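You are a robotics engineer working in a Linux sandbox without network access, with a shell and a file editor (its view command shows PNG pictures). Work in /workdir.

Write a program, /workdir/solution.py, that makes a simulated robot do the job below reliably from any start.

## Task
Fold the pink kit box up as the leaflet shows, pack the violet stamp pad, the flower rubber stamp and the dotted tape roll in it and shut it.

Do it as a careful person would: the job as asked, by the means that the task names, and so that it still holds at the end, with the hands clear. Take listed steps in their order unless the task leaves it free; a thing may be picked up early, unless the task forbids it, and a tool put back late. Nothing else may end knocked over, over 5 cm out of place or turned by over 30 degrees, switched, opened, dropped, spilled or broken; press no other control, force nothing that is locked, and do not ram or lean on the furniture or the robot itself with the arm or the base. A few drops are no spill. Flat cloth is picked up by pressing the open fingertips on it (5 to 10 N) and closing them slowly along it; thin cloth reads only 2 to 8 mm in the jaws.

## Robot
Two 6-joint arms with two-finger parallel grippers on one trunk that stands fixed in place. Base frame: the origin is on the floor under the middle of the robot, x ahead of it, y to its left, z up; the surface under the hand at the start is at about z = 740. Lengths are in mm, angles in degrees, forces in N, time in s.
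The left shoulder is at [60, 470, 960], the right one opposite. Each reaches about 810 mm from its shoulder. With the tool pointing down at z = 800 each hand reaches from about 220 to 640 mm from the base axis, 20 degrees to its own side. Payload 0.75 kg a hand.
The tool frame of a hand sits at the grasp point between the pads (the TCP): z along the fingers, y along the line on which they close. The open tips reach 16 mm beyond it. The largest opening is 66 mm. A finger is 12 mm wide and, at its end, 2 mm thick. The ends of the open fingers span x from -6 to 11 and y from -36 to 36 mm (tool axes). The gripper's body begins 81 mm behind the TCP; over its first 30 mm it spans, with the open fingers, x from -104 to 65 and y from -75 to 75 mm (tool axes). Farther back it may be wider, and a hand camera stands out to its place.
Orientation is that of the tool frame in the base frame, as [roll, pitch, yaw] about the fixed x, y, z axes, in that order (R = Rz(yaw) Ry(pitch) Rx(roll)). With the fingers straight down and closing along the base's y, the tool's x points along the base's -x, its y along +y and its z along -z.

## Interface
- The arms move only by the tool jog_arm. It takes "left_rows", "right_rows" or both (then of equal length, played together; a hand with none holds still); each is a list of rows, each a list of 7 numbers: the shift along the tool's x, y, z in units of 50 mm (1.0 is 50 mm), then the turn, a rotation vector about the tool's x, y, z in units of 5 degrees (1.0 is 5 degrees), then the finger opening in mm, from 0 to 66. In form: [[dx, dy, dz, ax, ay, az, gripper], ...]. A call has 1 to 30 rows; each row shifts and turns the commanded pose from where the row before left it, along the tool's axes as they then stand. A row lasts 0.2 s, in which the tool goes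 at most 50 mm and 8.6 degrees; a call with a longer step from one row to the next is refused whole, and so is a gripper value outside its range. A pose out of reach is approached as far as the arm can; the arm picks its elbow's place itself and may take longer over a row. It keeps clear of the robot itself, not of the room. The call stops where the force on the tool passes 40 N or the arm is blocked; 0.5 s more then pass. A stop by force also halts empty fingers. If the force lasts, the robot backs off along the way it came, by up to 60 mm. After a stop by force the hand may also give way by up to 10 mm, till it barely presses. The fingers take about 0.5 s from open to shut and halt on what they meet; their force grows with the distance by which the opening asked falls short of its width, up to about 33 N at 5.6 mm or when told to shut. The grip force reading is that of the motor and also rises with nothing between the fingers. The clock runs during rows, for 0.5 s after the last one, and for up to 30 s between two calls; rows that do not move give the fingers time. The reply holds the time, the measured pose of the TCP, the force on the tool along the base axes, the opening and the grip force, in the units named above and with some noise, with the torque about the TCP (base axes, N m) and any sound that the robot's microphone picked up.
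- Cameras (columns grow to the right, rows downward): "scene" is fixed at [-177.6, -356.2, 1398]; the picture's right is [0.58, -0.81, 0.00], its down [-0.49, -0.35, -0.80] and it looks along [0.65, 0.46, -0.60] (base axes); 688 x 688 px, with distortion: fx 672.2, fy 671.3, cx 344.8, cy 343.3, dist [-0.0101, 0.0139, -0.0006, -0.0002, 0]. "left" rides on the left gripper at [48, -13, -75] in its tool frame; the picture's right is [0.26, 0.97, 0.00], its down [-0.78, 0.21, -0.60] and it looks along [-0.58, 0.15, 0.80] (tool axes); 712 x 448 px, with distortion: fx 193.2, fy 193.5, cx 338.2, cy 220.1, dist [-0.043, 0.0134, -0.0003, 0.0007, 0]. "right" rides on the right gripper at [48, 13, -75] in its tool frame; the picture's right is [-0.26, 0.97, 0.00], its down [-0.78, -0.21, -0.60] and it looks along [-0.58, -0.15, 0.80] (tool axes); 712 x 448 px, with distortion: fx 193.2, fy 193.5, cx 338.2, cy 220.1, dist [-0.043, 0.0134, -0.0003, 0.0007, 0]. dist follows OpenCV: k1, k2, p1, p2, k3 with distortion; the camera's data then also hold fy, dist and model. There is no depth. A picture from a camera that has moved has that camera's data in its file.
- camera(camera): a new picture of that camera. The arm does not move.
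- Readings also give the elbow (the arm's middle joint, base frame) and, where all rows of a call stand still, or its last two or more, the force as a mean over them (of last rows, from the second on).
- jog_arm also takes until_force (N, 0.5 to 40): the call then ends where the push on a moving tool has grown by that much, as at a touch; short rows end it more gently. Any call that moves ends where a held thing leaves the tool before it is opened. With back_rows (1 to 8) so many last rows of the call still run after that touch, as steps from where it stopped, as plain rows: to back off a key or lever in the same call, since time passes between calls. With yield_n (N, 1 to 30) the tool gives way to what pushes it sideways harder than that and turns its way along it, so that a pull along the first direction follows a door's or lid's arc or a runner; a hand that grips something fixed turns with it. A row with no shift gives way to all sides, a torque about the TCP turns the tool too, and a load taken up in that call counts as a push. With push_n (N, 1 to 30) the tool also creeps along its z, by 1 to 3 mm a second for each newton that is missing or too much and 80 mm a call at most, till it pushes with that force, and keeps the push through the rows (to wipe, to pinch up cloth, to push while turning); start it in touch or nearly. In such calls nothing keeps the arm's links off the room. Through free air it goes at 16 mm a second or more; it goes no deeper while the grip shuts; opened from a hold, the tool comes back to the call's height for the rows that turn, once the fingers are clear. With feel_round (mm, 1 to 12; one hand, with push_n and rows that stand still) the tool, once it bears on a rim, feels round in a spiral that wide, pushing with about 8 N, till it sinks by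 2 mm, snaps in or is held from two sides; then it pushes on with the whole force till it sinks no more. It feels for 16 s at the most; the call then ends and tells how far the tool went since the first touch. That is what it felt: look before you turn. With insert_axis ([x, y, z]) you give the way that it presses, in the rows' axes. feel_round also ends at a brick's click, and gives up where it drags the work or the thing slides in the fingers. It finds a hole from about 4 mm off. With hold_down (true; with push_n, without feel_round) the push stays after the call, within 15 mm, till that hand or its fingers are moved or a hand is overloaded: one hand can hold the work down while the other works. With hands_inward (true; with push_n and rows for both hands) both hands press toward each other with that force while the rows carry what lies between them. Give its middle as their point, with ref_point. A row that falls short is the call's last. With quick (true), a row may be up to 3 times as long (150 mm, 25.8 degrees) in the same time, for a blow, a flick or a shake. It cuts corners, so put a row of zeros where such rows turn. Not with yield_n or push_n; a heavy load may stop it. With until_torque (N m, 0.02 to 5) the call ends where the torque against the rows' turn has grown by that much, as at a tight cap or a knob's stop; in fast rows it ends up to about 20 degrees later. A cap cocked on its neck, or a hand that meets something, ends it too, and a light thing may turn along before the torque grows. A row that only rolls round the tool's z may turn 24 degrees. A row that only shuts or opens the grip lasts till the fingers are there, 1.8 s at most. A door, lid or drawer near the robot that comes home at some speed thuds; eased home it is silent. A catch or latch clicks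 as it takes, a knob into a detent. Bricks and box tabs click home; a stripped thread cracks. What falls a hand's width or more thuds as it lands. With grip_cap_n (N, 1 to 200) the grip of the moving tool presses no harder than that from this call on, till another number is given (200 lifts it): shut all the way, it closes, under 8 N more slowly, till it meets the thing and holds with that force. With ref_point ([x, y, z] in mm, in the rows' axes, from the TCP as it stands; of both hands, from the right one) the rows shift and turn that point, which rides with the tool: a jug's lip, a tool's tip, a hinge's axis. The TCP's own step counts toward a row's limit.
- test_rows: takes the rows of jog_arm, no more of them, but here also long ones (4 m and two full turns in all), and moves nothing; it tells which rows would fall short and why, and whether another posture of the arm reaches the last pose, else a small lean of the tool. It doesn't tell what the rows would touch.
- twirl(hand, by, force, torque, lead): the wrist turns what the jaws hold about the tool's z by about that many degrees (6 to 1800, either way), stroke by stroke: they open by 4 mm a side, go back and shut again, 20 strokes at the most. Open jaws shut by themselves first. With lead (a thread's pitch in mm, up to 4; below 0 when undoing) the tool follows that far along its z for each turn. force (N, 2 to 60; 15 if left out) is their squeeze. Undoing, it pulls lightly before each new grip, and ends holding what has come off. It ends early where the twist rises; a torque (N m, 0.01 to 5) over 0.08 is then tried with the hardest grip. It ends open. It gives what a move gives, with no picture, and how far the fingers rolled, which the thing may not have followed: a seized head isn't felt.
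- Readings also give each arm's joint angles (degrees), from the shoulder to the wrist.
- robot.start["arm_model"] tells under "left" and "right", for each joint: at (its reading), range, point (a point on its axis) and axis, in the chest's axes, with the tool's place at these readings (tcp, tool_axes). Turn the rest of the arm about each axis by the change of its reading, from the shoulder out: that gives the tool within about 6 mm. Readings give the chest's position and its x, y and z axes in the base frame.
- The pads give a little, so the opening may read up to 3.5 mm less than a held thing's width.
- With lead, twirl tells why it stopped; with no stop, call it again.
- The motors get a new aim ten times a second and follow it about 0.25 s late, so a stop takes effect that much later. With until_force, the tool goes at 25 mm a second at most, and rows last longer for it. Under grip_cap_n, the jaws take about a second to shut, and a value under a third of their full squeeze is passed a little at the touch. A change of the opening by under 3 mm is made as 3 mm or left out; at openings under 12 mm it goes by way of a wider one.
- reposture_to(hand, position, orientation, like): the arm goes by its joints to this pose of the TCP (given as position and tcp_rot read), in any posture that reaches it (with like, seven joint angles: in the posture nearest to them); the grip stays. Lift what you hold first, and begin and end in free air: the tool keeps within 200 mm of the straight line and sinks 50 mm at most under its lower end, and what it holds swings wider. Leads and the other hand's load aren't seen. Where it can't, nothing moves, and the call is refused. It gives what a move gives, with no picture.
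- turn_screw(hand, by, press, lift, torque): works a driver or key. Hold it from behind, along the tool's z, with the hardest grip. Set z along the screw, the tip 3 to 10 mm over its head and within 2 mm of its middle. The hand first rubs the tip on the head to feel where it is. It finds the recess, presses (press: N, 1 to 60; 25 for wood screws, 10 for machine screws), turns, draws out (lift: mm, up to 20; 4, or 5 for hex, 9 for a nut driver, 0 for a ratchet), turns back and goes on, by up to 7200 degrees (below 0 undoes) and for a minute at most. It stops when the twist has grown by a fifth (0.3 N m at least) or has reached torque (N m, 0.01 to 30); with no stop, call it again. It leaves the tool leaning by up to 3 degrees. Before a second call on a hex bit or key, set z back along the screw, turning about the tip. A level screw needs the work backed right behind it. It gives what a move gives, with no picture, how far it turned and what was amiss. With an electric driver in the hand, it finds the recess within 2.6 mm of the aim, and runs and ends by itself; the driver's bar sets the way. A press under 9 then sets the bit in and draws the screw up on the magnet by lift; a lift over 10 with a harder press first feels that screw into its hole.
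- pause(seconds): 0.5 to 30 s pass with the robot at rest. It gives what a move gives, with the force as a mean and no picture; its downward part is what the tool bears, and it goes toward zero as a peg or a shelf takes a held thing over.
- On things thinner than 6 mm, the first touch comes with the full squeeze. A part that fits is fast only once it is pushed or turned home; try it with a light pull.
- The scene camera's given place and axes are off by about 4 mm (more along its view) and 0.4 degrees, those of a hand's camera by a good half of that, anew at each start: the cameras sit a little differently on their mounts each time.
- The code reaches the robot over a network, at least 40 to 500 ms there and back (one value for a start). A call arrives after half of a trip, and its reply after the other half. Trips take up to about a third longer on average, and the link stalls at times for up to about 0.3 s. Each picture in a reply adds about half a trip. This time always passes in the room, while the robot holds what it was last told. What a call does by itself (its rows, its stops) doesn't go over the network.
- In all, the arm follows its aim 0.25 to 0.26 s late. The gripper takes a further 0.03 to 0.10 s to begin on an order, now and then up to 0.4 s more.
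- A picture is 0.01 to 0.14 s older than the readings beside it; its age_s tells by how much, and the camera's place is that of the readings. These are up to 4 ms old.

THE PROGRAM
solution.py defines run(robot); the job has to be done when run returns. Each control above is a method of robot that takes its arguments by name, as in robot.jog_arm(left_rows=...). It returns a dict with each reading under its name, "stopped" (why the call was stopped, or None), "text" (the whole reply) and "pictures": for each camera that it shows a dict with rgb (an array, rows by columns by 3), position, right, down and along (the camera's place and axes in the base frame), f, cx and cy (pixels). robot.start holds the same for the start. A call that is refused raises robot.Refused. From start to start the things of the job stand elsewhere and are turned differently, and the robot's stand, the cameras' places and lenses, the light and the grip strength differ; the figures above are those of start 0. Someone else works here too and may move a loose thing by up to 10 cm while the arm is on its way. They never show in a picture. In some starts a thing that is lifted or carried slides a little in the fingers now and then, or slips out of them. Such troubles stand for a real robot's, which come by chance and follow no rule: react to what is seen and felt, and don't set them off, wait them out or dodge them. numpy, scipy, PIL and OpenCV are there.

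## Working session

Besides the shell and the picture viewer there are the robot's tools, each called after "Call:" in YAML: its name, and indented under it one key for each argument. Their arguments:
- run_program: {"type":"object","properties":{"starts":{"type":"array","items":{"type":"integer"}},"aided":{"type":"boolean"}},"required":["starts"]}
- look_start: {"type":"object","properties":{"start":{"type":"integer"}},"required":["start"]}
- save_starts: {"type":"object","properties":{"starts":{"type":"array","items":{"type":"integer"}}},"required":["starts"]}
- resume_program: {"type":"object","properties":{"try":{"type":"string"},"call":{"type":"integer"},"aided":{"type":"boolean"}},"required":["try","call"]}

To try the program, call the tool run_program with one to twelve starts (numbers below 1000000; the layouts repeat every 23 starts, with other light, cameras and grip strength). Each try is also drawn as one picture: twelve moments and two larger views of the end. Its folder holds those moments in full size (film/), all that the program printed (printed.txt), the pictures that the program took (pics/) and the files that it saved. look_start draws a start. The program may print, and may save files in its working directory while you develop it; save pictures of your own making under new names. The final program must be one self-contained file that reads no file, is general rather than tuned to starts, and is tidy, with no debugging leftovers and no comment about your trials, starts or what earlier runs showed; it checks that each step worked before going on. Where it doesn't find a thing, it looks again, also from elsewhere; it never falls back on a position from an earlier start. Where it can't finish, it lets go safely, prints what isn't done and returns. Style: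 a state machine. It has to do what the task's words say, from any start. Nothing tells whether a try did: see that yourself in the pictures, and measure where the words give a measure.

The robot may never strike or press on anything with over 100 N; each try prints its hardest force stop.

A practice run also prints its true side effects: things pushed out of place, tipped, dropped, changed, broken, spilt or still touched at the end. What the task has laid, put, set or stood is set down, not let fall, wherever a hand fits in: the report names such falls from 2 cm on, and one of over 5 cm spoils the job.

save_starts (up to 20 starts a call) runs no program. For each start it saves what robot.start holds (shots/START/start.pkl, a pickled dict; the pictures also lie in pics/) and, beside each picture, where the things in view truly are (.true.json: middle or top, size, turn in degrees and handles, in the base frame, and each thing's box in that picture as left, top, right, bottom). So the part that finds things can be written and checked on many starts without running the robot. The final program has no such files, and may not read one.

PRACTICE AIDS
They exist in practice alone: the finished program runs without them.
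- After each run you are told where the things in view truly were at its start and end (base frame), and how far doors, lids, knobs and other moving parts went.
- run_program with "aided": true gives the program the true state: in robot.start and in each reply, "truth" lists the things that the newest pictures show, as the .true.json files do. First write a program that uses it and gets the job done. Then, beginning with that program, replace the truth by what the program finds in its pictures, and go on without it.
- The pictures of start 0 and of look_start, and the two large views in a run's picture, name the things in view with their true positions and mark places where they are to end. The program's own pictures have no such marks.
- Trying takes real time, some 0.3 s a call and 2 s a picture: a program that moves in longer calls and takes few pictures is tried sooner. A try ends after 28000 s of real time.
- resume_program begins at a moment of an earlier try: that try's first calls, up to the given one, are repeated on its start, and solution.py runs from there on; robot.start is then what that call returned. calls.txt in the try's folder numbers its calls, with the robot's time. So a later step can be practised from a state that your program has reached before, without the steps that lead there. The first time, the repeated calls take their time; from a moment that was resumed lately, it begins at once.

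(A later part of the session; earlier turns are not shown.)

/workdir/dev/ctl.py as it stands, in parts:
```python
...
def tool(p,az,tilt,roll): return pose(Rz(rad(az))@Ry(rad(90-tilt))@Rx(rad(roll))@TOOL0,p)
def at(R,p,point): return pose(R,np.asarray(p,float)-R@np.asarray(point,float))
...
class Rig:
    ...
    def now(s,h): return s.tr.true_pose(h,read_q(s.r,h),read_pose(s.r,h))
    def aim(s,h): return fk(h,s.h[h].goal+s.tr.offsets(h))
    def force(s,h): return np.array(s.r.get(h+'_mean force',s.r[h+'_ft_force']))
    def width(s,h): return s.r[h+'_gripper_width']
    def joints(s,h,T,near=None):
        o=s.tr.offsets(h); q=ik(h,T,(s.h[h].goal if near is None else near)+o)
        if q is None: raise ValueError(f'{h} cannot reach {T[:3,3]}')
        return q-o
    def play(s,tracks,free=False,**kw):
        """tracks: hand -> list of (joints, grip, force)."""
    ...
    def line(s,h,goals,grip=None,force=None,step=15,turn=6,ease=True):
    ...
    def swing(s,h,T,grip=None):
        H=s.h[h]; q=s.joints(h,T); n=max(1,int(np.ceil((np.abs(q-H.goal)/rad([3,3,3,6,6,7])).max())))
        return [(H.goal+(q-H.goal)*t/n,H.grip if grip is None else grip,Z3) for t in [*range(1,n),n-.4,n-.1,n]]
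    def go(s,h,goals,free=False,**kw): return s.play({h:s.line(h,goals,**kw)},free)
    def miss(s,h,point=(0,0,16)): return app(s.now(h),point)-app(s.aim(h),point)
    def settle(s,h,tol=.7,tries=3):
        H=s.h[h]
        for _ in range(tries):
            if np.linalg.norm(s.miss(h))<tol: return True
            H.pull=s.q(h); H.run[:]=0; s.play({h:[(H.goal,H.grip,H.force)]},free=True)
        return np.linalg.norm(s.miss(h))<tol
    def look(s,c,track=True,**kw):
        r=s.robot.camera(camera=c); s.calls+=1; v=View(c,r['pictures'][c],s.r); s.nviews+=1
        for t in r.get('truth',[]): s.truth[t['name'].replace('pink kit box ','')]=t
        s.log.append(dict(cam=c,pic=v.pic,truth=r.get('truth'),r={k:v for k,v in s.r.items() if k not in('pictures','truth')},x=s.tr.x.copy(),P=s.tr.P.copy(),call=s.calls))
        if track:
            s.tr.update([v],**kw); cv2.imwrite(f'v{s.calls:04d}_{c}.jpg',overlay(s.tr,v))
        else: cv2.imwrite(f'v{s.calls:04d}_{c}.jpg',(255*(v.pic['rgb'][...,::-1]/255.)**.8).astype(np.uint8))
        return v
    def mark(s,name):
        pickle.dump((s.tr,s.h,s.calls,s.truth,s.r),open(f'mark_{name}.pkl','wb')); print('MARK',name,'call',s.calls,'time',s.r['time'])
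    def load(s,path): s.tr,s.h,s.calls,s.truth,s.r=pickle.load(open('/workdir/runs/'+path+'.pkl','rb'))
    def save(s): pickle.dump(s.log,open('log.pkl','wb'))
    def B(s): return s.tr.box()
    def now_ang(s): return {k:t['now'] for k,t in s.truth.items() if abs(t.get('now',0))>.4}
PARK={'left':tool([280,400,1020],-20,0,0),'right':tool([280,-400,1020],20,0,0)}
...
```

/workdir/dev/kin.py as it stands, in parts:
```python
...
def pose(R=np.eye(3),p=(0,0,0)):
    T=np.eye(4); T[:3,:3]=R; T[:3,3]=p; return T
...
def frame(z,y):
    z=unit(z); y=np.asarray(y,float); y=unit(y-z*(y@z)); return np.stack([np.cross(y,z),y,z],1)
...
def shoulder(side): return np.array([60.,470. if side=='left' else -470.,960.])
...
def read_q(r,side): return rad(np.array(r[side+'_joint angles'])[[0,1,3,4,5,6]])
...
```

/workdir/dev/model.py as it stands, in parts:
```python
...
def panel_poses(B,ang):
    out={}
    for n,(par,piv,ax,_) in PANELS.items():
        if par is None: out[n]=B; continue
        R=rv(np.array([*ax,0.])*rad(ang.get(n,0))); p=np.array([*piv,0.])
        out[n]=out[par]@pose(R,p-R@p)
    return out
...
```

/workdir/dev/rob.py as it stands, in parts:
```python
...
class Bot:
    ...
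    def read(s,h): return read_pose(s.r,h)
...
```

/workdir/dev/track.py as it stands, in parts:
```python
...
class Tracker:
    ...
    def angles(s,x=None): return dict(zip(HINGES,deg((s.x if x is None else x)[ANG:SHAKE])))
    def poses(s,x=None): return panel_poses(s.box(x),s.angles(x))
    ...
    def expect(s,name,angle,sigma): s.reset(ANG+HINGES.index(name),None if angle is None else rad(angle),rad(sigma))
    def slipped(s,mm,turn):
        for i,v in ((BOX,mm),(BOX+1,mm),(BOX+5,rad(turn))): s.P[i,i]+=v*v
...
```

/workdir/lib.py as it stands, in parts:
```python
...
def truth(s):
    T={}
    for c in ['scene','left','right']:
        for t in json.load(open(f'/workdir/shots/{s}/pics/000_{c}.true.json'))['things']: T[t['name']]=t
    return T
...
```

View /workdir/tmp/v.png

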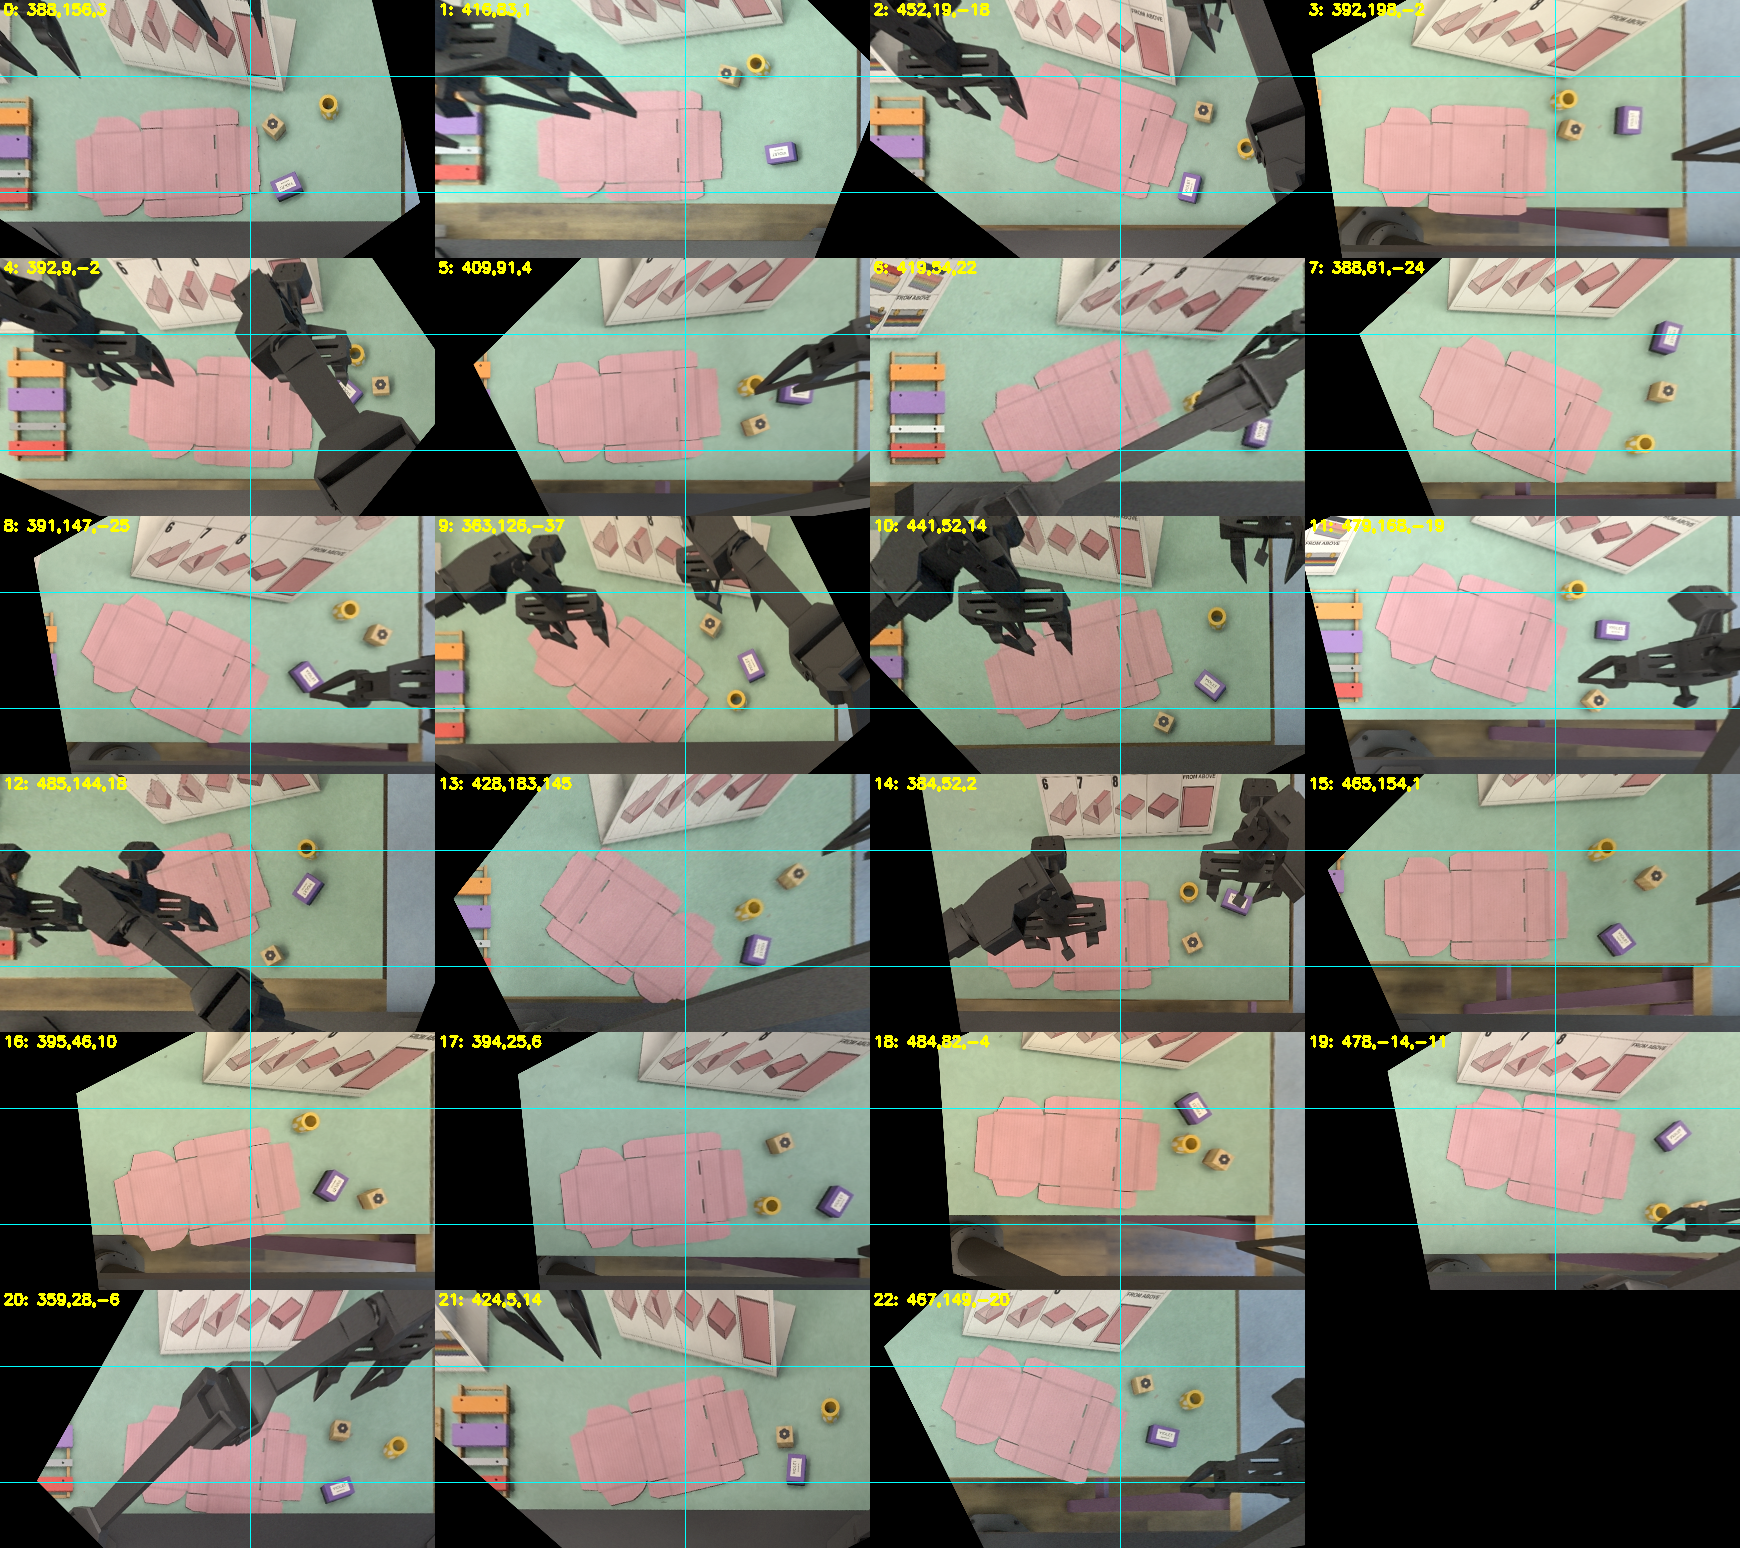

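```bash
cd /workdir; cat > dev/act.py <<'E'
from ctl import *
OTHER={'left':'right','right':'left'}
def hinge(g,name,ang=None):
    """Frame on a crease: x outward in the parent's plane, y along the crease, z the parent's inner normal."""
    par,piv,ax,_=PANELS[name]; a=np.array([*ax,0.]); u=np.cross([0,0,1],a)
    P=panel_poses(g.B(),{**g.tr.angles(),**(ang or {})})[par]
    return P@pose(np.stack([u,-a,[0,0,1]],1),[*piv,0])
def grip_frame(F,lean,tilt,flip=None):
    """Closing along F's x; the hand leans toward +x by lean and toward +y by tilt. Returns R and the sign of the finger on the +x side."""
    flip=(1 if tilt>=0 else -1) if flip is None else flip
    return F[:3,:3]@Ry(rad(lean))@Rx(-rad(tilt))@frame([0,0,-1],[flip,0,0]),flip
def corner(R,w,side,down=(0,0,-1),back=False):
    C=np.array([[x,s*(w/2+y),16] for x in (-6,11) for s in ((side,) if side else (-1,1)) for y in (0,2)]); d=C@R.T@np.array(down,float)
    c=C[d>d.max()-.3].mean(0)
    if side: c[1]=side*w/2
    return c
def travel(g,h,T,grip=None,z=870):
    A=g.aim(h); up=lambda P:pose(p=[0,0,max(0,z-P[2,3])])@P
    t=g.line(h,up(A),step=25) if A[2,3]<z-1 else []
    if t: g.play({h:t})
    g.play({h:g.swing(h,up(T),grip)},True); g.go(h,T,True,step=25)
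def touch(g,h,R,p,tip,force=0,start=4):
    """Comes down on p until the tip stalls; returns the height error."""
    p=np.array(p,float); g.go(h,at(R,p+[0,0,start],tip),step=6); z=app(g.now(h),tip)[2]
    for d in np.arange(start-2.5,-12,-2.5):
        g.go(h,at(R,p+[0,0,d],tip)); z0,z=z,app(g.now(h),tip)[2]
        if z0-z<.8 and z-(p[2]+d)>1.5: break
    T=pose(p=[0,0,z-p[2]])@at(R,p,tip); g.go(h,g.now(h),force=[0,0,-force])
    return z-p[2]
def hold(g,h,xy,tilt=40,force=18,panel='base',grip=20,az=None):
    P=g.tr.poses()[panel]; p=app(P,[*xy,HALF]); d=p-shoulder(h)
    R=tool(p,deg(np.arctan2(d[1],d[0])) if az is None else az,tilt,0)[:3,:3]; tip=corner(R,grip,0)
    travel(g,h,at(R,p+[0,0,15],tip),grip); e=touch(g,h,R,p,tip,force); print('  hold',h,'dz',round(e,1),g.force(h))
def unhold(g,h,up=25):
    T=g.now(h); g.go(h,T); g.go(h,pose(p=[0,0,up])@T,step=8)
def park(g,h):
    A=g.aim(h); g.go(h,pose(p=[0,0,max(0,870-A[2,3])])@A,step=25); g.play({h:g.swing(h,PARK[h])},True)
def wait(g,t): g.r=g.robot.pause(seconds=t); g.calls+=1
def show(g,tag,h=None,F=None,tip=None,cam='scene'):
    g.look(cam,track=False); b=g.truth['pink kit box']
    print(tag,'' if h is None else (app(inv(F)@g.now(h),tip),g.miss(h,tip)),{k.replace('left','L').replace('right','R'):v for k,v in g.now_ang().items()},b['centre'],b['yaw'])
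def arc(F,v,r,a,off=0):
    a=rad(a); u=np.array([np.cos(a),0,np.sin(a)]); t=np.array([-np.sin(a),0,np.cos(a)])
    return app(F,u*r-t*off+[0,v,0]),F[:3,:3]@u,F[:3,:3]@t
def track(g,h,R,tip,pts,grip=None):
    """pts: (position, force)."""
    H=g.h[h]; q=H.goal; out=[]
    for p,f in pts: q=g.joints(h,at(R,p,tip),q); out.append((q,H.grip if grip is None else grip,f))
    return g.play({h:out})
def lift(g,h,name,L,v,lean,tilt,push=8,top=55,Ft=3):
    F=hinge(g,name); R,s=grip_frame(F,lean,tilt); tip=corner(R,66,s)
    travel(g,h,at(R,app(F,[L+6,v,15]),tip),66); g.tr.slipped(1.5,.5); g.look(h); F=hinge(g,name)
    e=touch(g,h,R,app(F,[L+5,v,-HALF]),tip); print('  table dz',round(e,1)); F=pose(p=[0,0,e])@F
    p,u,t=arc(F,v,L,0,HALF); track(g,h,R,tip,[(p+u*3,Z3),(p,Z3),(p,-u*push/2),(p,-u*push)]); show(g,'edge',h,F,tip)
    L=app(inv(F)@g.now(h),tip)[0]
    for seg in np.array_split(np.arange(2,top+1,2.),3):
        track(g,h,R,tip,[(p,-u*push+t*Ft*min(a/50,1)) for a in seg for p,u,t in [arc(F,v,L,a,HALF)]]); show(g,a if 0 else seg[-1],h,F,tip)
    p,u,t=arc(F,v,L+8,top-5,HALF); track(g,h,R,tip,[(arc(F,v,L,top,HALF)[0],Z3),(p,Z3)])
    g.go(h,at(R,app(F,[L+6,v,20]),tip)); g.go(h,at(R,app(F,[L+6,v,3]),tip),True); show(g,'set',h,F,tip)
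    return F,R,tip
def sweep(g,h,F,R,tip,L,v,top,Ft=4,a0=10,dwell=30):
    r=L-8; pts=[(app(F,[L-2,v,1]),Z3)]
    for a in [*np.arange(a0+5,top,5.),top]:
        p,u,t=arc(F,v,r+6*max(0,1-a/60),a,HALF+7*max(0,1-a/60)); pts.append((p,t*Ft*min((a-a0)/70,1)))
    track(g,h,R,tip,pts); show(g,'top',h,F,tip); wait(g,dwell); show(g,'held',h,F,tip)
    track(g,h,R,tip,[(arc(F,v,r,a,HALF)[0],Z3) for a in np.arange(top,top*.45-1,-8.)]); show(g,'back',h,F,tip)
E
cat > solution.py <<'E'
import sys; sys.path.insert(0,'/workdir/dev')
from act import *
def run(robot):
    g=Rig(robot)
    try: work(g)
    finally: g.save()
def work(g):
    g.load('016_start14/mark_hold')
    h='right'; F=pose(p=[0,0,1.5])@hinge(g,'left side'); R,s=grip_frame(F,10,25); tip=corner(R,66,s); print(tip)
    sweep(g,h,F,R,tip,49.5,35,133)
    g.tr.expect('left side',80,5); g.go(h,pose(p=[-10,0,30])@g.aim(h)); unhold(g,'left'); park(g,'left')
    hold(g,'right',(-10,-25)); g.mark('near')
    F,R,tip=lift(g,'left','right side',49.5,40,5,35); g.mark('far')
E
```

```text
(no output)
```

Call:
resume_program:
  try: "016_start14"
  call: 77
  aided: true

```text
start 14: the program ran to its end; ended at 198 s after 39 calls; force stops 0; side effects: kit box is still touched; picture: runs/018_start14/film.png
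truly, at the start (base frame, mm): pink kit box middle [384.0, 52.0, 741.0], turned 2.0 degrees; violet stamp pad middle [471.0, -300.0, 748.0], turned -111.0 degrees; pink kit box inside top [384.0, 54.0, 743.0], turned 2.0 degrees; flower rubber stamp middle [364.0, -185.0, 749.0], turned 26.0 degrees; dotted tape roll middle [495.0, -175.0, 749.0], turned -4.0 degrees; pink kit box left side middle [268.0, 48.0, 741.0], turned to 0.0 degrees (shut 90.0, open 0.0); pink kit box left back ear middle [265.0, 144.0, 741.0], turned to 0.0 degrees (shut 90.0, open 0.0); pink kit box back wall middle [381.0, 148.0, 741.0], turned to -0.0 degrees (shut 90.0, open 0.0); pink kit box inner wall middle [390.0, -99.0, 741.0], turned to -0.0 degrees (shut 90.0, open 0.0); pink kit box left front ear middle [272.0, -49.0, 741.0], turned to -0.0 degrees (shut 90.0, open 0.0); pink kit box wall top middle [389.0, -72.0, 741.0], turned to -0.0 degrees (shut 90.0, open 0.0); pink kit box left lid wing middle [272.0, 239.0, 741.0], turned to 0.0 degrees (shut 90.0, open 0.0); pink kit box front wall middle [388.0, -44.0, 741.0], turned to -0.0 degrees (shut 90.0, open 0.0); pink kit box lid middle [378.0, 239.0, 741.0], turned to -0.0 degrees (shut 90.0, open 0.0); pink kit box right side middle [500.0, 56.0, 741.0], turned to 0.0 degrees (shut 90.0, open 0.0); pink kit box right back ear middle [497.0, 152.0, 741.0], turned to 0.0 degrees (shut 90.0, open 0.0)
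truly, at the end (base frame, mm): pink kit box middle [383.0, 55.0, 741.0], turned 4.0 degrees; violet stamp pad middle [471.0, -300.0, 748.0], turned -111.0 degrees; pink kit box inside top [383.0, 57.0, 743.0], turned 4.0 degrees; flower rubber stamp middle [364.0, -185.0, 749.0], turned 26.0 degrees; dotted tape roll middle [495.0, -175.0, 749.0], turned -4.0 degrees; pink kit box right side middle [499.0, 62.0, 742.0], turned to 0.0 degrees (shut 90.0, open 0.0); pink kit box right back ear middle [493.0, 158.0, 742.0], turned to 0.0 degrees (shut 90.0, open 0.0); pink kit box front wall middle [389.0, -41.0, 742.0], turned to 0.1 degrees (shut 90.0, open 0.0); pink kit box left side middle [288.0, 49.0, 766.0], turned to 80.3 degrees (shut 90.0, open 0.0); pink kit box wall top middle [391.0, -69.0, 742.0], turned to -0.0 degrees (shut 90.0, open 0.0); pink kit box left front ear middle [293.0, -49.0, 766.0], turned to -1.3 degrees (shut 90.0, open 0.0); pink kit box back wall middle [377.0, 151.0, 742.0], turned to 0.0 degrees (shut 90.0, open 0.0); pink kit box right front ear middle [505.0, -35.0, 742.0], turned to 0.0 degrees (shut 90.0, open 0.0); pink kit box inner wall middle [393.0, -96.0, 742.0], turned to -0.0 degrees (shut 90.0, open 0.0); pink kit box left back ear middle [281.0, 144.0, 766.0], turned to -1.3 degrees (shut 90.0, open 0.0); pink kit box right lid wing middle [476.0, 252.0, 742.0], turned to 0.0 degrees (shut 90.0, open 0.0)
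truly, parts that move: pink kit box left side turns from 90 (shut) to 0 (open) degrees: 0 at the start, 0 to 135.3 on the way, 80.3 at the end; pink kit box left back ear turns from 90 (shut) to 0 (open) degrees: 0 at the start, -1.9 to 0 on the way, -1.3 at the end; pink kit box back wall turns from 90 (shut) to 0 (open) degrees: -0 at the start, -0 to -0 on the way, 0 at the end; pink kit box inner wall turns from 90 (shut) to 0 (open) degrees: -0 at the start, -0 to -0 on the way, -0 at the end; pink kit box left front ear turns from 90 (shut) to 0 (open) degrees: -0 at the start, -1.9 to -0 on the way, -1.3 at the end; pink kit box wall top turns from 90 (shut) to 0 (open) degrees: -0 at the start, -0 to -0 on the way, -0 at the end; pink kit box left lid wing turns from 90 (shut) to 0 (open) degrees: 0 at the start, 0 to 0.1 on the way, 0.1 at the end; pink kit box front wall turns from 90 (shut) to 0 (open) degrees: -0 at the start, -0 to 0.1 on the way, 0.1 at the end
[11. 33. 16.]
top (array([-27.1,  34.5,  31.5]), array([-0.2,  0.5,  0.2])) {'L side': 132.5} [389.0, 53.0, 741.0] 2.0
held (array([-29.1,  34.5,  30. ]), array([ 1.8,  0.6, -1.3])) {'L back ear': -1.9, 'L side': 135.3, 'L front ear': -1.9} [389.0, 53.0, 741.0] 2.0
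back (array([20. , 37.1, 33.9]), array([ 1.4, -2. , -1.8])) {'L back ear': -1.3, 'L side': 80.4, 'L front ear': -1.3} [389.0, 53.0, 741.0] 2.0
  hold right dz 1.8 [1.8 1.8 7.4]
MARK near call 96 time 170.5
  table dz 0.9
edge (array([49. , 38.1, -1.5]), array([-0.4, -1.9, -0.1])) {'L back ear': -1.3, 'L side': 80.4, 'L front ear': -1.3} [389.0, 53.0, 741.0] 2.0
18.0 (array([43.4, 40.8,  7.3]), array([-3.7,  0.7, -6.6])) {'L back ear': -1.3, 'L side': 80.4, 'R side': 10.7, 'L front ear': -1.3} [385.0, 54.0, 741.0] 3.0
36.0 (array([11.8, 21.9, 18.5]), array([-28.1, -19. ,  -9.1])) {'L back ear': -1.3, 'L side': 80.3, 'L front ear': -1.3} [383.0, 55.0, 741.0] 4.0
54.0 (array([ 4.7, 27.7, 26.8]), array([-24.8, -13.1, -12.1])) {'L back ear': -1.3, 'L side': 80.3, 'L front ear': -1.3} [383.0, 55.0, 741.0] 4.0
set (array([52.9, 37.5,  3.2]), array([-2. , -2.6,  0.2])) {'L back ear': -1.3, 'L side': 80.3, 'L front ear': -1.3} [383.0, 55.0, 741.0] 4.0
MARK far call 116 time 198.0
```

```bash
cd /workdir; cat >> dev/act.py <<'E'
def pry(g,h,name,L,v,tilt,top=42,press=22,inset=5,expect=None):
    """One fingertip holds the parent down by the crease, the other nips the edge; the hand then leans inward."""
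    w=L+inset+4; F=hinge(g,name); lean=deg(2*HALF/w)+.3; R,s=grip_frame(F,lean,tilt); tin=corner(R,w,-s)
    travel(g,h,at(R,app(F,[-inset,v,15]),tin),w); g.tr.slipped(2,1); g.look(h); F=hinge(g,name); R,s=grip_frame(F,lean,tilt)
    g.go(h,at(R,app(F,[-inset,v,8]),tin),True); g.settle(h,tries=2)
    e=touch(g,h,R,app(F,[-inset,v,HALF]),tin,press); p=app(g.now(h),tin); print('  dz',round(e,1),app(inv(F),p),g.force(h))
    w-=4; f=[0,0,-press]; g.play({h:g.line(h,at(R,p,corner(R,w,-s)),grip=w-4.5,force=f)*3}); print('  grip',g.width(h),g.r[h+'_gripper_force'])
    for a in ([lean-3,lean-6,-8],np.linspace(-12,-top,8)):
        tin=corner(R,g.width(h),-s); p=app(g.now(h),tin)
        g.go(h,[at(grip_frame(F,l,tilt)[0],p,tin) for l in a],force=f); print('  grip',g.width(h),g.r[h+'_gripper_force'],g.force(h)); show(g,a[-1],h,F,tin)
    g.go(h,[at(grip_frame(F,l,tilt)[0],p,tin) for l in np.linspace(-top,-15,5)],force=f); g.play({h:[(g.h[h].goal,66,np.array([0,0,-3.]))]*2})
    unhold(g,h,20); show(g,'set')
def scoop(g,h,name,L,v,lean,tilt,top,Ft=4,dwell=30):
    F=hinge(g,name); R,s=grip_frame(F,lean,tilt); tip=corner(R,66,s)
    travel(g,h,at(R,app(F,[L+6,v,25]),tip),66); g.tr.slipped(2,1); g.tr.expect(name,12,6); g.look(h); F=hinge(g,name); print('  seen',g.tr.angles()[name])
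    g.go(h,at(R,app(F,[L+6,v,2]),tip),True,step=8)
    sweep(g,h,F,R,tip,L,v,top,Ft,dwell=dwell)
E
cat > solution.py <<'E'
import sys; sys.path.insert(0,'/workdir/dev')
from act import *
def run(robot):
    g=Rig(robot)
    try: work(g)
    finally: g.save()
def work(g):
    g.load('018_start14/mark_near'); unhold(g,'right'); park(g,'right')
    pry(g,'left','right side',49.5,40,30); g.mark('pry'); park(g,'left')
    g.tr.slipped(4,2); g.tr.expect('right side',12,6); g.look('scene')
    hold(g,'right',(-10,-25))
    scoop(g,'left','right side',49.5,40,5,30,133); g.mark('far')
E
```

```text
(no output)
```

Call:
resume_program:
  try: "018_start14"
  call: 96
  aided: true

```text
start 14: the program ran to its end; ended at 278 s after 44 calls; force stops 0; side effects: kit box is still touched; picture: runs/019_start14/film.png
truly, at the start (base frame, mm): pink kit box middle [384.0, 52.0, 741.0], turned 2.0 degrees; violet stamp pad middle [471.0, -300.0, 748.0], turned -111.0 degrees; pink kit box inside top [384.0, 54.0, 743.0], turned 2.0 degrees; flower rubber stamp middle [364.0, -185.0, 749.0], turned 26.0 degrees; dotted tape roll middle [495.0, -175.0, 749.0], turned -4.0 degrees; pink kit box left side middle [268.0, 48.0, 741.0], turned to 0.0 degrees (shut 90.0, open 0.0); pink kit box left back ear middle [265.0, 144.0, 741.0], turned to 0.0 degrees (shut 90.0, open 0.0); pink kit box back wall middle [381.0, 148.0, 741.0], turned to -0.0 degrees (shut 90.0, open 0.0); pink kit box inner wall middle [390.0, -99.0, 741.0], turned to -0.0 degrees (shut 90.0, open 0.0); pink kit box left front ear middle [272.0, -49.0, 741.0], turned to -0.0 degrees (shut 90.0, open 0.0); pink kit box wall top middle [389.0, -72.0, 741.0], turned to -0.0 degrees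 (shut 90.0, open 0.0); pink kit box left lid wing middle [272.0, 239.0, 741.0], turned to 0.0 degrees (shut 90.0, open 0.0); pink kit box front wall middle [388.0, -44.0, 741.0], turned to -0.0 degrees (shut 90.0, open 0.0); pink kit box lid middle [378.0, 239.0, 741.0], turned to -0.0 degrees (shut 90.0, open 0.0); pink kit box right side middle [500.0, 56.0, 741.0], turned to 0.0 degrees (shut 90.0, open 0.0); pink kit box right back ear middle [497.0, 152.0, 741.0], turned to 0.0 degrees (shut 90.0, open 0.0)
truly, at the end (base frame, mm): pink kit box middle [381.0, 59.0, 741.0], turned 3.0 degrees; violet stamp pad middle [471.0, -300.0, 748.0], turned -111.0 degrees; pink kit box inside top [381.0, 61.0, 743.0], turned 3.0 degrees; flower rubber stamp middle [364.0, -185.0, 749.0], turned 26.0 degrees; dotted tape roll middle [495.0, -175.0, 749.0], turned -4.0 degrees; pink kit box front wall middle [387.0, -37.0, 742.0], turned to 0.1 degrees (shut 90.0, open 0.0); pink kit box right side middle [497.0, 66.0, 743.0], turned to 2.9 degrees (shut 90.0, open 0.0); pink kit box left side middle [285.0, 53.0, 766.0], turned to 80.2 degrees (shut 90.0, open 0.0); pink kit box right back ear middle [491.0, 161.0, 743.0], turned to 0.0 degrees (shut 90.0, open 0.0); pink kit box wall top middle [388.0, -65.0, 742.0], turned to -0.0 degrees (shut 90.0, open 0.0); pink kit box left front ear middle [291.0, -44.0, 766.0], turned to -1.3 degrees (shut 90.0, open 0.0); pink kit box back wall middle [375.0, 155.0, 741.0], turned to 0.0 degrees (shut 90.0, open 0.0); pink kit box inner wall middle [390.0, -92.0, 742.0], turned to -0.0 degrees (shut 90.0, open 0.0); pink kit box right front ear middle [502.0, -31.0, 743.0], turned to 0.0 degrees (shut 90.0, open 0.0); pink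 kit box left back ear middle [279.0, 149.0, 766.0], turned to -1.3 degrees (shut 90.0, open 0.0); pink kit box right lid wing middle [475.0, 255.0, 742.0], turned to 0.0 degrees (shut 90.0, open 0.0)
truly, parts that move: pink kit box left side turns from 90 (shut) to 0 (open) degrees: 0 at the start, 0 to 135.3 on the way, 80.2 at the end; pink kit box left back ear turns from 90 (shut) to 0 (open) degrees: 0 at the start, -1.9 to 0 on the way, -1.3 at the end; pink kit box back wall turns from 90 (shut) to 0 (open) degrees: -0 at the start, -0 to -0 on the way, 0 at the end; pink kit box inner wall turns from 90 (shut) to 0 (open) degrees: -0 at the start, -0 to -0 on the way, -0 at the end; pink kit box left front ear turns from 90 (shut) to 0 (open) degrees: -0 at the start, -1.9 to -0 on the way, -1.3 at the end; pink kit box wall top turns from 90 (shut) to 0 (open) degrees: -0 at the start, -0 to -0 on the way, -0 at the end; pink kit box left lid wing turns from 90 (shut) to 0 (open) degrees: 0 at the start, 0 to 0.1 on the way, 0.1 at the end; pink kit box front wall turns from 90 (shut) to 0 (open) degrees: -0 at the start, -0 to 0.1 on the way, 0.1 at the end
  dz 1.1 [-3.2 39.9  2.1] [ 6.5 -5.3 21.8]
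  grip 51.5 5.6
  grip 50.9 3.8 [12.4 -7.8 11.4]
-8 (array([-1.3, 41.8,  1.9]), array([-1.5,  1.5, -0.1])) {'L back ear': -1.3, 'L side': 80.3, 'R side': 10.3, 'L front ear': -1.3} [391.0, 54.0, 741.0] 3.0
  grip 48.6 0.1 [2.9 1.5 8.3]
-42.0 (array([-3. , 44.5,  1.8]), array([-2.1,  2.7, -0.1])) {'L back ear': -1.3, 'L side': 80.3, 'R side': 2.5, 'L front ear': -1.3} [390.0, 55.0, 741.0] 3.0
set  {'L back ear': -1.3, 'L side': 80.2, 'R side': 2.5, 'L front ear': -1.3} [381.0, 58.0, 742.0] 3.0
MARK pry call 120 time 207.4
  hold right dz 1.1 [ 2.9  6.4 15.9]
  seen 2.8166303368165027
top (array([-37. ,  31.7,  32.8]), array([-9.3, -8.8,  1.5])) {'L back ear': -1.3, 'L side': 80.2, 'R side': 2.9, 'L front ear': -1.3} [381.0, 59.0, 741.0] 3.0
held (array([-39.3,  31.5,  34. ]), array([-11.6,  -9.1,   2.7])) {'L back ear': -1.3, 'L side': 80.2, 'R side': 2.9, 'L front ear': -1.3} [381.0, 59.0, 741.0] 3.0
back (array([19.5, 33.9, 38.6]), array([-1.6, -6.2,  3. ])) {'L back ear': -1.3, 'L side': 80.2, 'R side': 2.9, 'L front ear': -1.3} [381.0, 59.0, 741.0] 3.0
MARK far call 140 time 277.6
```

```bash
cd /workdir; python3 - <<'E'
s=open('dev/act.py').read()
a=s.index("    w-=4; f="); b=s.index("def scoop")
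s=s[:a]+'''    w-=4; f=[0,0,-press]; g.play({h:g.line(h,at(R,p,corner(R,w,-s)),grip=L-6,force=f)*6},grip_cap_n=cap); print('  grip',g.width(h),g.r[h+'_gripper_force'])
    for a in ([lean-3,lean-6,-8],[-12,-16,-20,-24],[-28,-32,-36],[-39,-top]):
        tin=corner(R,g.width(h),-s); p=app(g.now(h),tin)
        g.go(h,[at(grip_frame(F,l,tilt)[0],p,tin) for l in a],force=f); print('  grip',g.width(h),g.r[h+'_gripper_force'],g.force(h)); show(g,a[-1],h,F,tin)
    g.go(h,[at(grip_frame(F,l,tilt)[0],p,tin) for l in np.linspace(-top,-15,5)],force=f); g.go(h,g.now(h)); g.go(h,pose(p=[0,0,4])@g.now(h),grip=g.width(h)+6)
    unhold(g,h,20); show(g,'set')
'''+s[b:]
s=s.replace("press=22,inset=5,expect=None","press=22,inset=6,cap=12")
open('dev/act.py','w').write(s)
E
```

```text
(no output)
```

Call:
resume_program:
  try: "018_start14"
  call: 96
  aided: true

```text
start 14: the program ran to its end; ended at 272 s after 50 calls; force stops 0; side effects: kit box is still touched; picture: runs/020_start14/film.png
truly, at the start (base frame, mm): pink kit box middle [384.0, 52.0, 741.0], turned 2.0 degrees; violet stamp pad middle [471.0, -300.0, 748.0], turned -111.0 degrees; pink kit box inside top [384.0, 54.0, 743.0], turned 2.0 degrees; flower rubber stamp middle [364.0, -185.0, 749.0], turned 26.0 degrees; dotted tape roll middle [495.0, -175.0, 749.0], turned -4.0 degrees; pink kit box left side middle [268.0, 48.0, 741.0], turned to 0.0 degrees (shut 90.0, open 0.0); pink kit box left back ear middle [265.0, 144.0, 741.0], turned to 0.0 degrees (shut 90.0, open 0.0); pink kit box back wall middle [381.0, 148.0, 741.0], turned to -0.0 degrees (shut 90.0, open 0.0); pink kit box inner wall middle [390.0, -99.0, 741.0], turned to -0.0 degrees (shut 90.0, open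 0.0); pink kit box left front ear middle [272.0, -49.0, 741.0], turned to -0.0 degrees (shut 90.0, open 0.0); pink kit box wall top middle [389.0, -72.0, 741.0], turned to -0.0 degrees (shut 90.0, open 0.0); pink kit box left lid wing middle [272.0, 239.0, 741.0], turned to 0.0 degrees (shut 90.0, open 0.0); pink kit box front wall middle [388.0, -44.0, 741.0], turned to -0.0 degrees (shut 90.0, open 0.0); pink kit box lid middle [378.0, 239.0, 741.0], turned to -0.0 degrees (shut 90.0, open 0.0); pink kit box right side middle [500.0, 56.0, 741.0], turned to 0.0 degrees (shut 90.0, open 0.0); pink kit box right back ear middle [497.0, 152.0, 741.0], turned to 0.0 degrees (shut 90.0, open 0.0)
truly, at the end (base frame, mm): pink kit box middle [388.0, 56.0, 741.0], turned 2.0 degrees; violet stamp pad middle [471.0, -300.0, 748.0], turned -111.0 degrees; pink kit box inside top [388.0, 57.0, 743.0], turned 2.0 degrees; flower rubber stamp middle [364.0, -185.0, 749.0], turned 26.0 degrees; dotted tape roll middle [495.0, -175.0, 749.0], turned -4.0 degrees; pink kit box front wall middle [392.0, -41.0, 742.0], turned to 0.0 degrees (shut 90.0, open 0.0); pink kit box left side middle [293.0, 52.0, 766.0], turned to 80.2 degrees (shut 90.0, open 0.0); pink kit box wall top middle [394.0, -68.0, 742.0], turned to -0.0 degrees (shut 90.0, open 0.0); pink kit box left front ear middle [296.0, -46.0, 766.0], turned to -1.3 degrees (shut 90.0, open 0.0); pink kit box back wall middle [384.0, 152.0, 741.0], turned to 0.0 degrees (shut 90.0, open 0.0); pink kit box inner wall middle [395.0, -96.0, 742.0], turned to -0.0 degrees (shut 90.0, open 0.0); pink kit box right side middle [504.0, 61.0, 744.0], turned to 6.6 degrees (shut 90.0, open 0.0); pink kit box right front ear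 middle [508.0, -37.0, 744.0], turned to 0.0 degrees (shut 90.0, open 0.0); pink kit box left back ear middle [288.0, 147.0, 766.0], turned to -1.3 degrees (shut 90.0, open 0.0); pink kit box right back ear middle [500.0, 156.0, 744.0], turned to 0.0 degrees (shut 90.0, open 0.0); pink kit box lid middle [380.0, 243.0, 741.0], turned to -0.0 degrees (shut 90.0, open 0.0)
truly, parts that move: pink kit box left side turns from 90 (shut) to 0 (open) degrees: 0 at the start, 0 to 80.4 on the way, 80.2 at the end; pink kit box left back ear turns from 90 (shut) to 0 (open) degrees: 0 at the start, -1.3 to 0 on the way, -1.3 at the end; pink kit box back wall turns from 90 (shut) to 0 (open) degrees: -0 at the start, -0 to 0.2 on the way, 0 at the end; pink kit box inner wall turns from 90 (shut) to 0 (open) degrees: -0 at the start, -0 to -0 on the way, -0 at the end; pink kit box left front ear turns from 90 (shut) to 0 (open) degrees: -0 at the start, -1.3 to -0 on the way, -1.3 at the end; pink kit box wall top turns from 90 (shut) to 0 (open) degrees: -0 at the start, -0 to -0 on the way, -0 at the end; pink kit box left lid wing turns from 90 (shut) to 0 (open) degrees: 0 at the start, 0 to 0.1 on the way, 0.1 at the end; pink kit box front wall turns from 90 (shut) to 0 (open) degrees: -0 at the start, -0 to 0.1 on the way, 0 at the end
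  dz 1.1 [-3.9 40.3  1.8] [10.4 -6.6 19.7]
  grip 52.2 9.3
  grip 51.2 9.2 [ 8.7 -5.2 11.5]
-8 (array([-0.3, 42. ,  2. ]), array([-1. ,  0.8,  0.3])) {'L back ear': -1.3, 'L side': 80.3, 'R side': 10.9, 'L front ear': -1.3} [393.0, 54.0, 741.0] 3.0
  grip 46.4 10.3 [ 8.5 -4.7  7.6]
-24 (array([ 0.2, 45. ,  1.7]), array([-0.2,  3.1, -0.3])) {'L back ear': -1.3, 'L side': 80.2, 'R side': 25.6, 'L front ear': -1.3} [391.0, 55.0, 741.0] 3.0
  grip 42.2 0.0 [ 3.3 -0.2  6.6]
-36 (array([ 0.8, 48.8,  0.9]), array([-1.7,  3.7, -1.8])) {'L back ear': -1.3, 'L side': 80.2, 'R side': 6.3, 'L front ear': -1.3} [390.0, 55.0, 741.0] 3.0
  grip 42.2 0.2 [3.9 0.  7.1]
-42 (array([ 2.7, 49.3,  2.2]), array([0.1, 0.6, 0.3])) {'L back ear': -1.3, 'L side': 80.2, 'R side': 6.3, 'L front ear': -1.3} [390.0, 55.0, 741.0] 3.0
set  {'L back ear': -1.3, 'L side': 80.2, 'R side': 6.6, 'L front ear': -1.3} [388.0, 55.0, 742.0] 2.0
MARK pry call 125 time 212.1
  hold right dz 1.4 [ 1.   3.5 16.7]
  seen 6.778640122065206
top (array([-98.1, 390.7, 255. ]), array([-83.8, 347.9, 223.7])) {'L back ear': -1.3, 'L side': 80.2, 'R side': 6.6, 'L front ear': -1.3} [388.0, 56.0, 741.0] 2.0
held (array([-99.7, 390.7, 252.5]), array([-85.3, 347.8, 221.2])) {'L back ear': -1.3, 'L side': 80.2, 'R side': 6.6, 'L front ear': -1.3} [388.0, 56.0, 741.0] 2.0
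back (array([-99.6, 405.2, 258.7]), array([-134.3,  360.5,  223.1])) {'L back ear': -1.3, 'L side': 80.2, 'R side': 6.6, 'L front ear': -1.3} [388.0, 56.0, 741.0] 2.0
MARK far call 146 time 271.4
```

```bash
cd /workdir; cat > tmp/l.py <<'E'
import sys; sys.path[:0]=['/workdir/dev']
from ctl import *
L=pickle.load(open(f'runs/{sys.argv[1]}/log.pkl','rb')); h=sys.argv[2]; a,b=int(sys.argv[3]),int(sys.argv[4])
for i,l in enumerate(L):
    if 'cam' in l or not a<=i<b: continue
    r=l['r']; q=read_q(r,h); H=l['h'][h]; c=ik(h,H['cmd'],q)
    extra=[x for x in r['text'].split('\n') if not x.startswith(('time','left','right','chest'))]
    print(i,r['time'],deg(q),'goal-q',deg(H['goal']-q),'c-q',None if c is None else deg(c-q),np.array(r[h+'_ft_force']),*extra)
E
python3 tmp/l.py 020_start14 left 8 48
```

```text
8 190.0 [ 32.9  52.3  70.2  32.3  47.5 -81.4] goal-q [-0.  -0.2  0.1  0.4 -0.4  0. ] c-q [-0.3 -1.3  0.5  0.3 -0.6  0.1] [ 4.2 -2.8 -5.5]
9 191.0 [ 32.9  52.2  70.2  32.9  47.2 -81.4] goal-q [-0.  -0.1  0.1 -0.2 -0.1  0. ] c-q [-0.3 -1.2  0.5 -0.1 -0.3  0.1] [13.1 -7.5 -5.4]
10 192.0 [ 32.9  52.3  70.4  32.5  46.7 -81.7] goal-q [-0.   0.1 -0.1  0.3  0.2  0.1] c-q [-0.3  0.7  0.3  0.2  0.  -0. ] [ 1.9 -1.   2.7]
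11 192.9 [ 32.8  52.6  70.2  32.5  46.4 -81.6] goal-q [ 0.1  0.1  0.1  0.5  0.3 -0.2] c-q [-0.2  0.6 -0.5  0.6  0.1 -0.3] [-10.4   7.    3.2]
12 193.8 [ 32.8  52.7  70.2  32.6  46.4 -81.6] goal-q [ 0.1  0.3  0.   0.5  0.1 -0.4] c-q [-0.2  0.8 -0.5  0.6 -0.1 -0.5] [-9.2  7.   4.6]
13 194.8 [ 32.9  52.7  70.3  32.6  46.  -81.8] goal-q [-0.1  0.  -0.1  0.1  0.4  0.1] c-q [-0.3  3.2  1.8 -1.5  0.7  0.2] [10.4 -6.6 19.7]
14 196.7 [ 32.6  52.7  70.5  33.4  45.9 -82.6] goal-q [ 0.2  0.1 -0.2 -0.4  0.7  0.7] c-q [ 0.   3.3  1.6 -1.7  1.1  0.6] [ 9.  -5.3 20.2]
15 198.4 [ 34.9  47.3  80.9  33.8  31.9 -87.6] goal-q [ 0.1  0.3 -0.5 -0.1  0.3 -0.4] c-q [ 0.3  1.9  1.5 -1.   0.8 -0.6] [ 8.7 -5.2 11.5]
17 200.6 [  38.7   42.1   94.1   47.3   10.4 -107.6] goal-q [ 0.2  0.2 -0.5 -1.2  0.1  1.2] c-q [ 0.4  1.8  1.5 -1.5  0.9  1.1] [ 8.5 -4.7  7.6]
19 202.2 [  39.8   41.2   97.9   72.4    4.6 -134.4] goal-q [  2.1  -0.3   3.5 -83.  -13.3  81. ] c-q [  2.3   1.3   5.6 -83.  -11.5  80.9] [ 3.3 -0.2  6.6]
21 203.5 [  39.8   41.    98.5   82.6    4.3 -144.9] goal-q [  3.4   0.1   6.6 -75.5 -21.5  72.1] c-q [  3.7   3.2   8.6 -75.3 -19.5  72. ] [3.9 0.  7.1]
23 206.8 [ 32.8  48.8  77.8  33.3  40.  -86.2] goal-q [   3.3   -4.8   10.7 -175.2  -64.4  170.4] c-q [  3.1  -1.6  11.7   3.8 -14.8  -9.4] [-3.7  2.6 11.3]
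24 208.3 [ 30.2  55.6  62.4  32.4  58.6 -78.7] goal-q [   2.5   -6.7   15.4 -179.  -101.   172.3] c-q [  2.3  -6.2  14.8   0.9 -16.1  -7.5] [-13.    7.2   3.8]
25 209.6 [ 27.8  67.1  38.5  33.2  79.8 -69.1] goal-q [   2.3  -11.9   23.8 -180.9 -141.1  170.7] c-q [  2.1 -11.3  23.3  -1.1 -18.3  -9.2] [-18.9   9.5   3.4]
26 210.6 [ 27.4  70.6  31.8  33.7  84.5 -66.5] goal-q [   0.4   -3.5    6.7 -180.4 -166.7  177.5] c-q [ 0.2 -2.9  6.2 -0.3 -2.2 -2.4] [-18.9   9.4   2.9]
27 212.1 [ 27.3  68.   33.9  33.9  85.4 -66.2] goal-q [   0.5   -2.9    4.7 -180.8 -169.1  178.3] c-q [ 0.3 -4.1  5.1 -0.9 -1.6 -1.5] [-1.4  0.5 -3.7]
29 214.3 [ 27.3  64.7  26.4  33.4  93.2 -60.3] goal-q [   0.5   -4.2    8.6 -180.6 -183.5  177.3] c-q [ 0.3 -5.3  8.1 -0.8 -2.8 -2.6] [ 18.4 -10.   -2.8]
30 220.8 [  18.9  -16.8  114.7  165.9  -67.4 -174.7] goal-q [  -0.7   -6.5    6.4 -169.3  148.8  168.2] c-q [  -0.8   -5.9    5.6 -171.1  146.5  169.8] [ 7.1 -2.5  2.8]
31 221.8 [  18.9  -17.1  115.3  166.7  -68.1 -175.2] goal-q [  -0.7   -6.2    5.8 -170.1  149.5  168.7] c-q [  -0.9   -6.7    6.2 -169.9  149.6  168.6] [ 6.9 -2.4  1.6]
33 227.2 [  19.   -17.2  115.5  166.7  -68.1 -175.2] goal-q [  -0.8   -6.1    5.6 -170.1  149.5  168.7] c-q [  -0.4   -1.7    1.4 -169.7  138.9  168.8] [ 6.  -1.3  0.8]
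34 228.9 [  19.1  -17.2  115.5  166.7  -68.1 -175.2] goal-q [  -0.9   -6.1    5.6 -170.1  149.5  168.7] c-q [  -0.5   -1.7    1.4 -169.7  138.9  168.8] [ 5.2 -0.9  1.2]
35 230.2 [  19.1  -17.2  115.6  166.7  -68.1 -175.2] goal-q [  -0.9   -6.1    5.5 -170.1  149.5  168.7] c-q [  -0.5   -1.7    1.3 -169.7  138.9  168.8] [ 5.3 -1.8  1.7]
36 231.2 [  19.1  -17.2  115.6  166.7  -68.1 -175.2] goal-q [  -0.9   -6.1    5.5 -170.1  149.5  168.7] c-q [  -0.5   -1.7    1.3 -169.7  138.9  168.8] [ 5.3 -1.4  1.1]
37 232.1 [  19.1  -17.3  115.6  166.7  -68.1 -175.2] goal-q [  -0.9   -6.     5.5 -170.1  149.5  168.7] c-q [  -0.5   -1.6    1.3 -169.7  138.9  168.8] [ 4.6 -1.6  0.6]
38 233.2 [  19.1  -17.3  115.6  166.7  -68.1 -175.2] goal-q [  -0.9   -6.     5.5 -170.1  149.5  168.7] c-q [  -0.5   -1.6    1.3 -169.7  138.9  168.8] [ 4.1 -1.   1.3]
39 234.1 [  19.5  -17.5  115.8  167.4  -70.5 -175.4] goal-q [  13.    59.7  -47.8 -139.   129.5  103. ] c-q [  13.2   60.3  -48.4 -138.9  129.3  102.9] [ 6.3 -2.4  1.6]
40 235.1 [  19.5  -17.6  116.3  167.2  -70.1 -175.4] goal-q [  13.    67.4  -45.9 -135.1  120.7   96.3] c-q [  13.2   67.9  -45.4 -134.9  120.6   96.2] [ 4.1 -0.6  2.9]
42 236.4 [  19.5  -17.6  116.9  167.1  -69.1 -175.4] goal-q [  12.9   69.7  -46.  -133.7  117.5   94.2] c-q [  13.2   70.2  -45.6 -133.5  117.4   94.1] [ 1.7 -1.5  3.6]
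43 237.4 [  18.9  -16.9  118.2  166.6  -67.5 -175.4] goal-q [  19.3   54.9  -25.5 -128.4  106.9   92.4] c-q [  20.2   54.3  -25.8 -129.1  108.1   92.9] [ 0.2 -0.4  1.9]
44 238.6 [  19.   -16.9  119.1  166.5  -67.1 -174.6] goal-q [  19.2   54.9  -26.4 -128.3  106.5   91.6] c-q [  20.4   54.3  -25.6 -128.3  106.8   91.5] [3.2 0.8 3.1]
47 271.4 [  17.3  -18.1  119.8  165.3  -67.2 -174.9] goal-q [  17.3   61.5  -38.9 -131.3  113.4   94.6] c-q [  17.1   62.   -39.5 -131.4  113.6   94.7] [ 6.3 -3.9  2.8]
```

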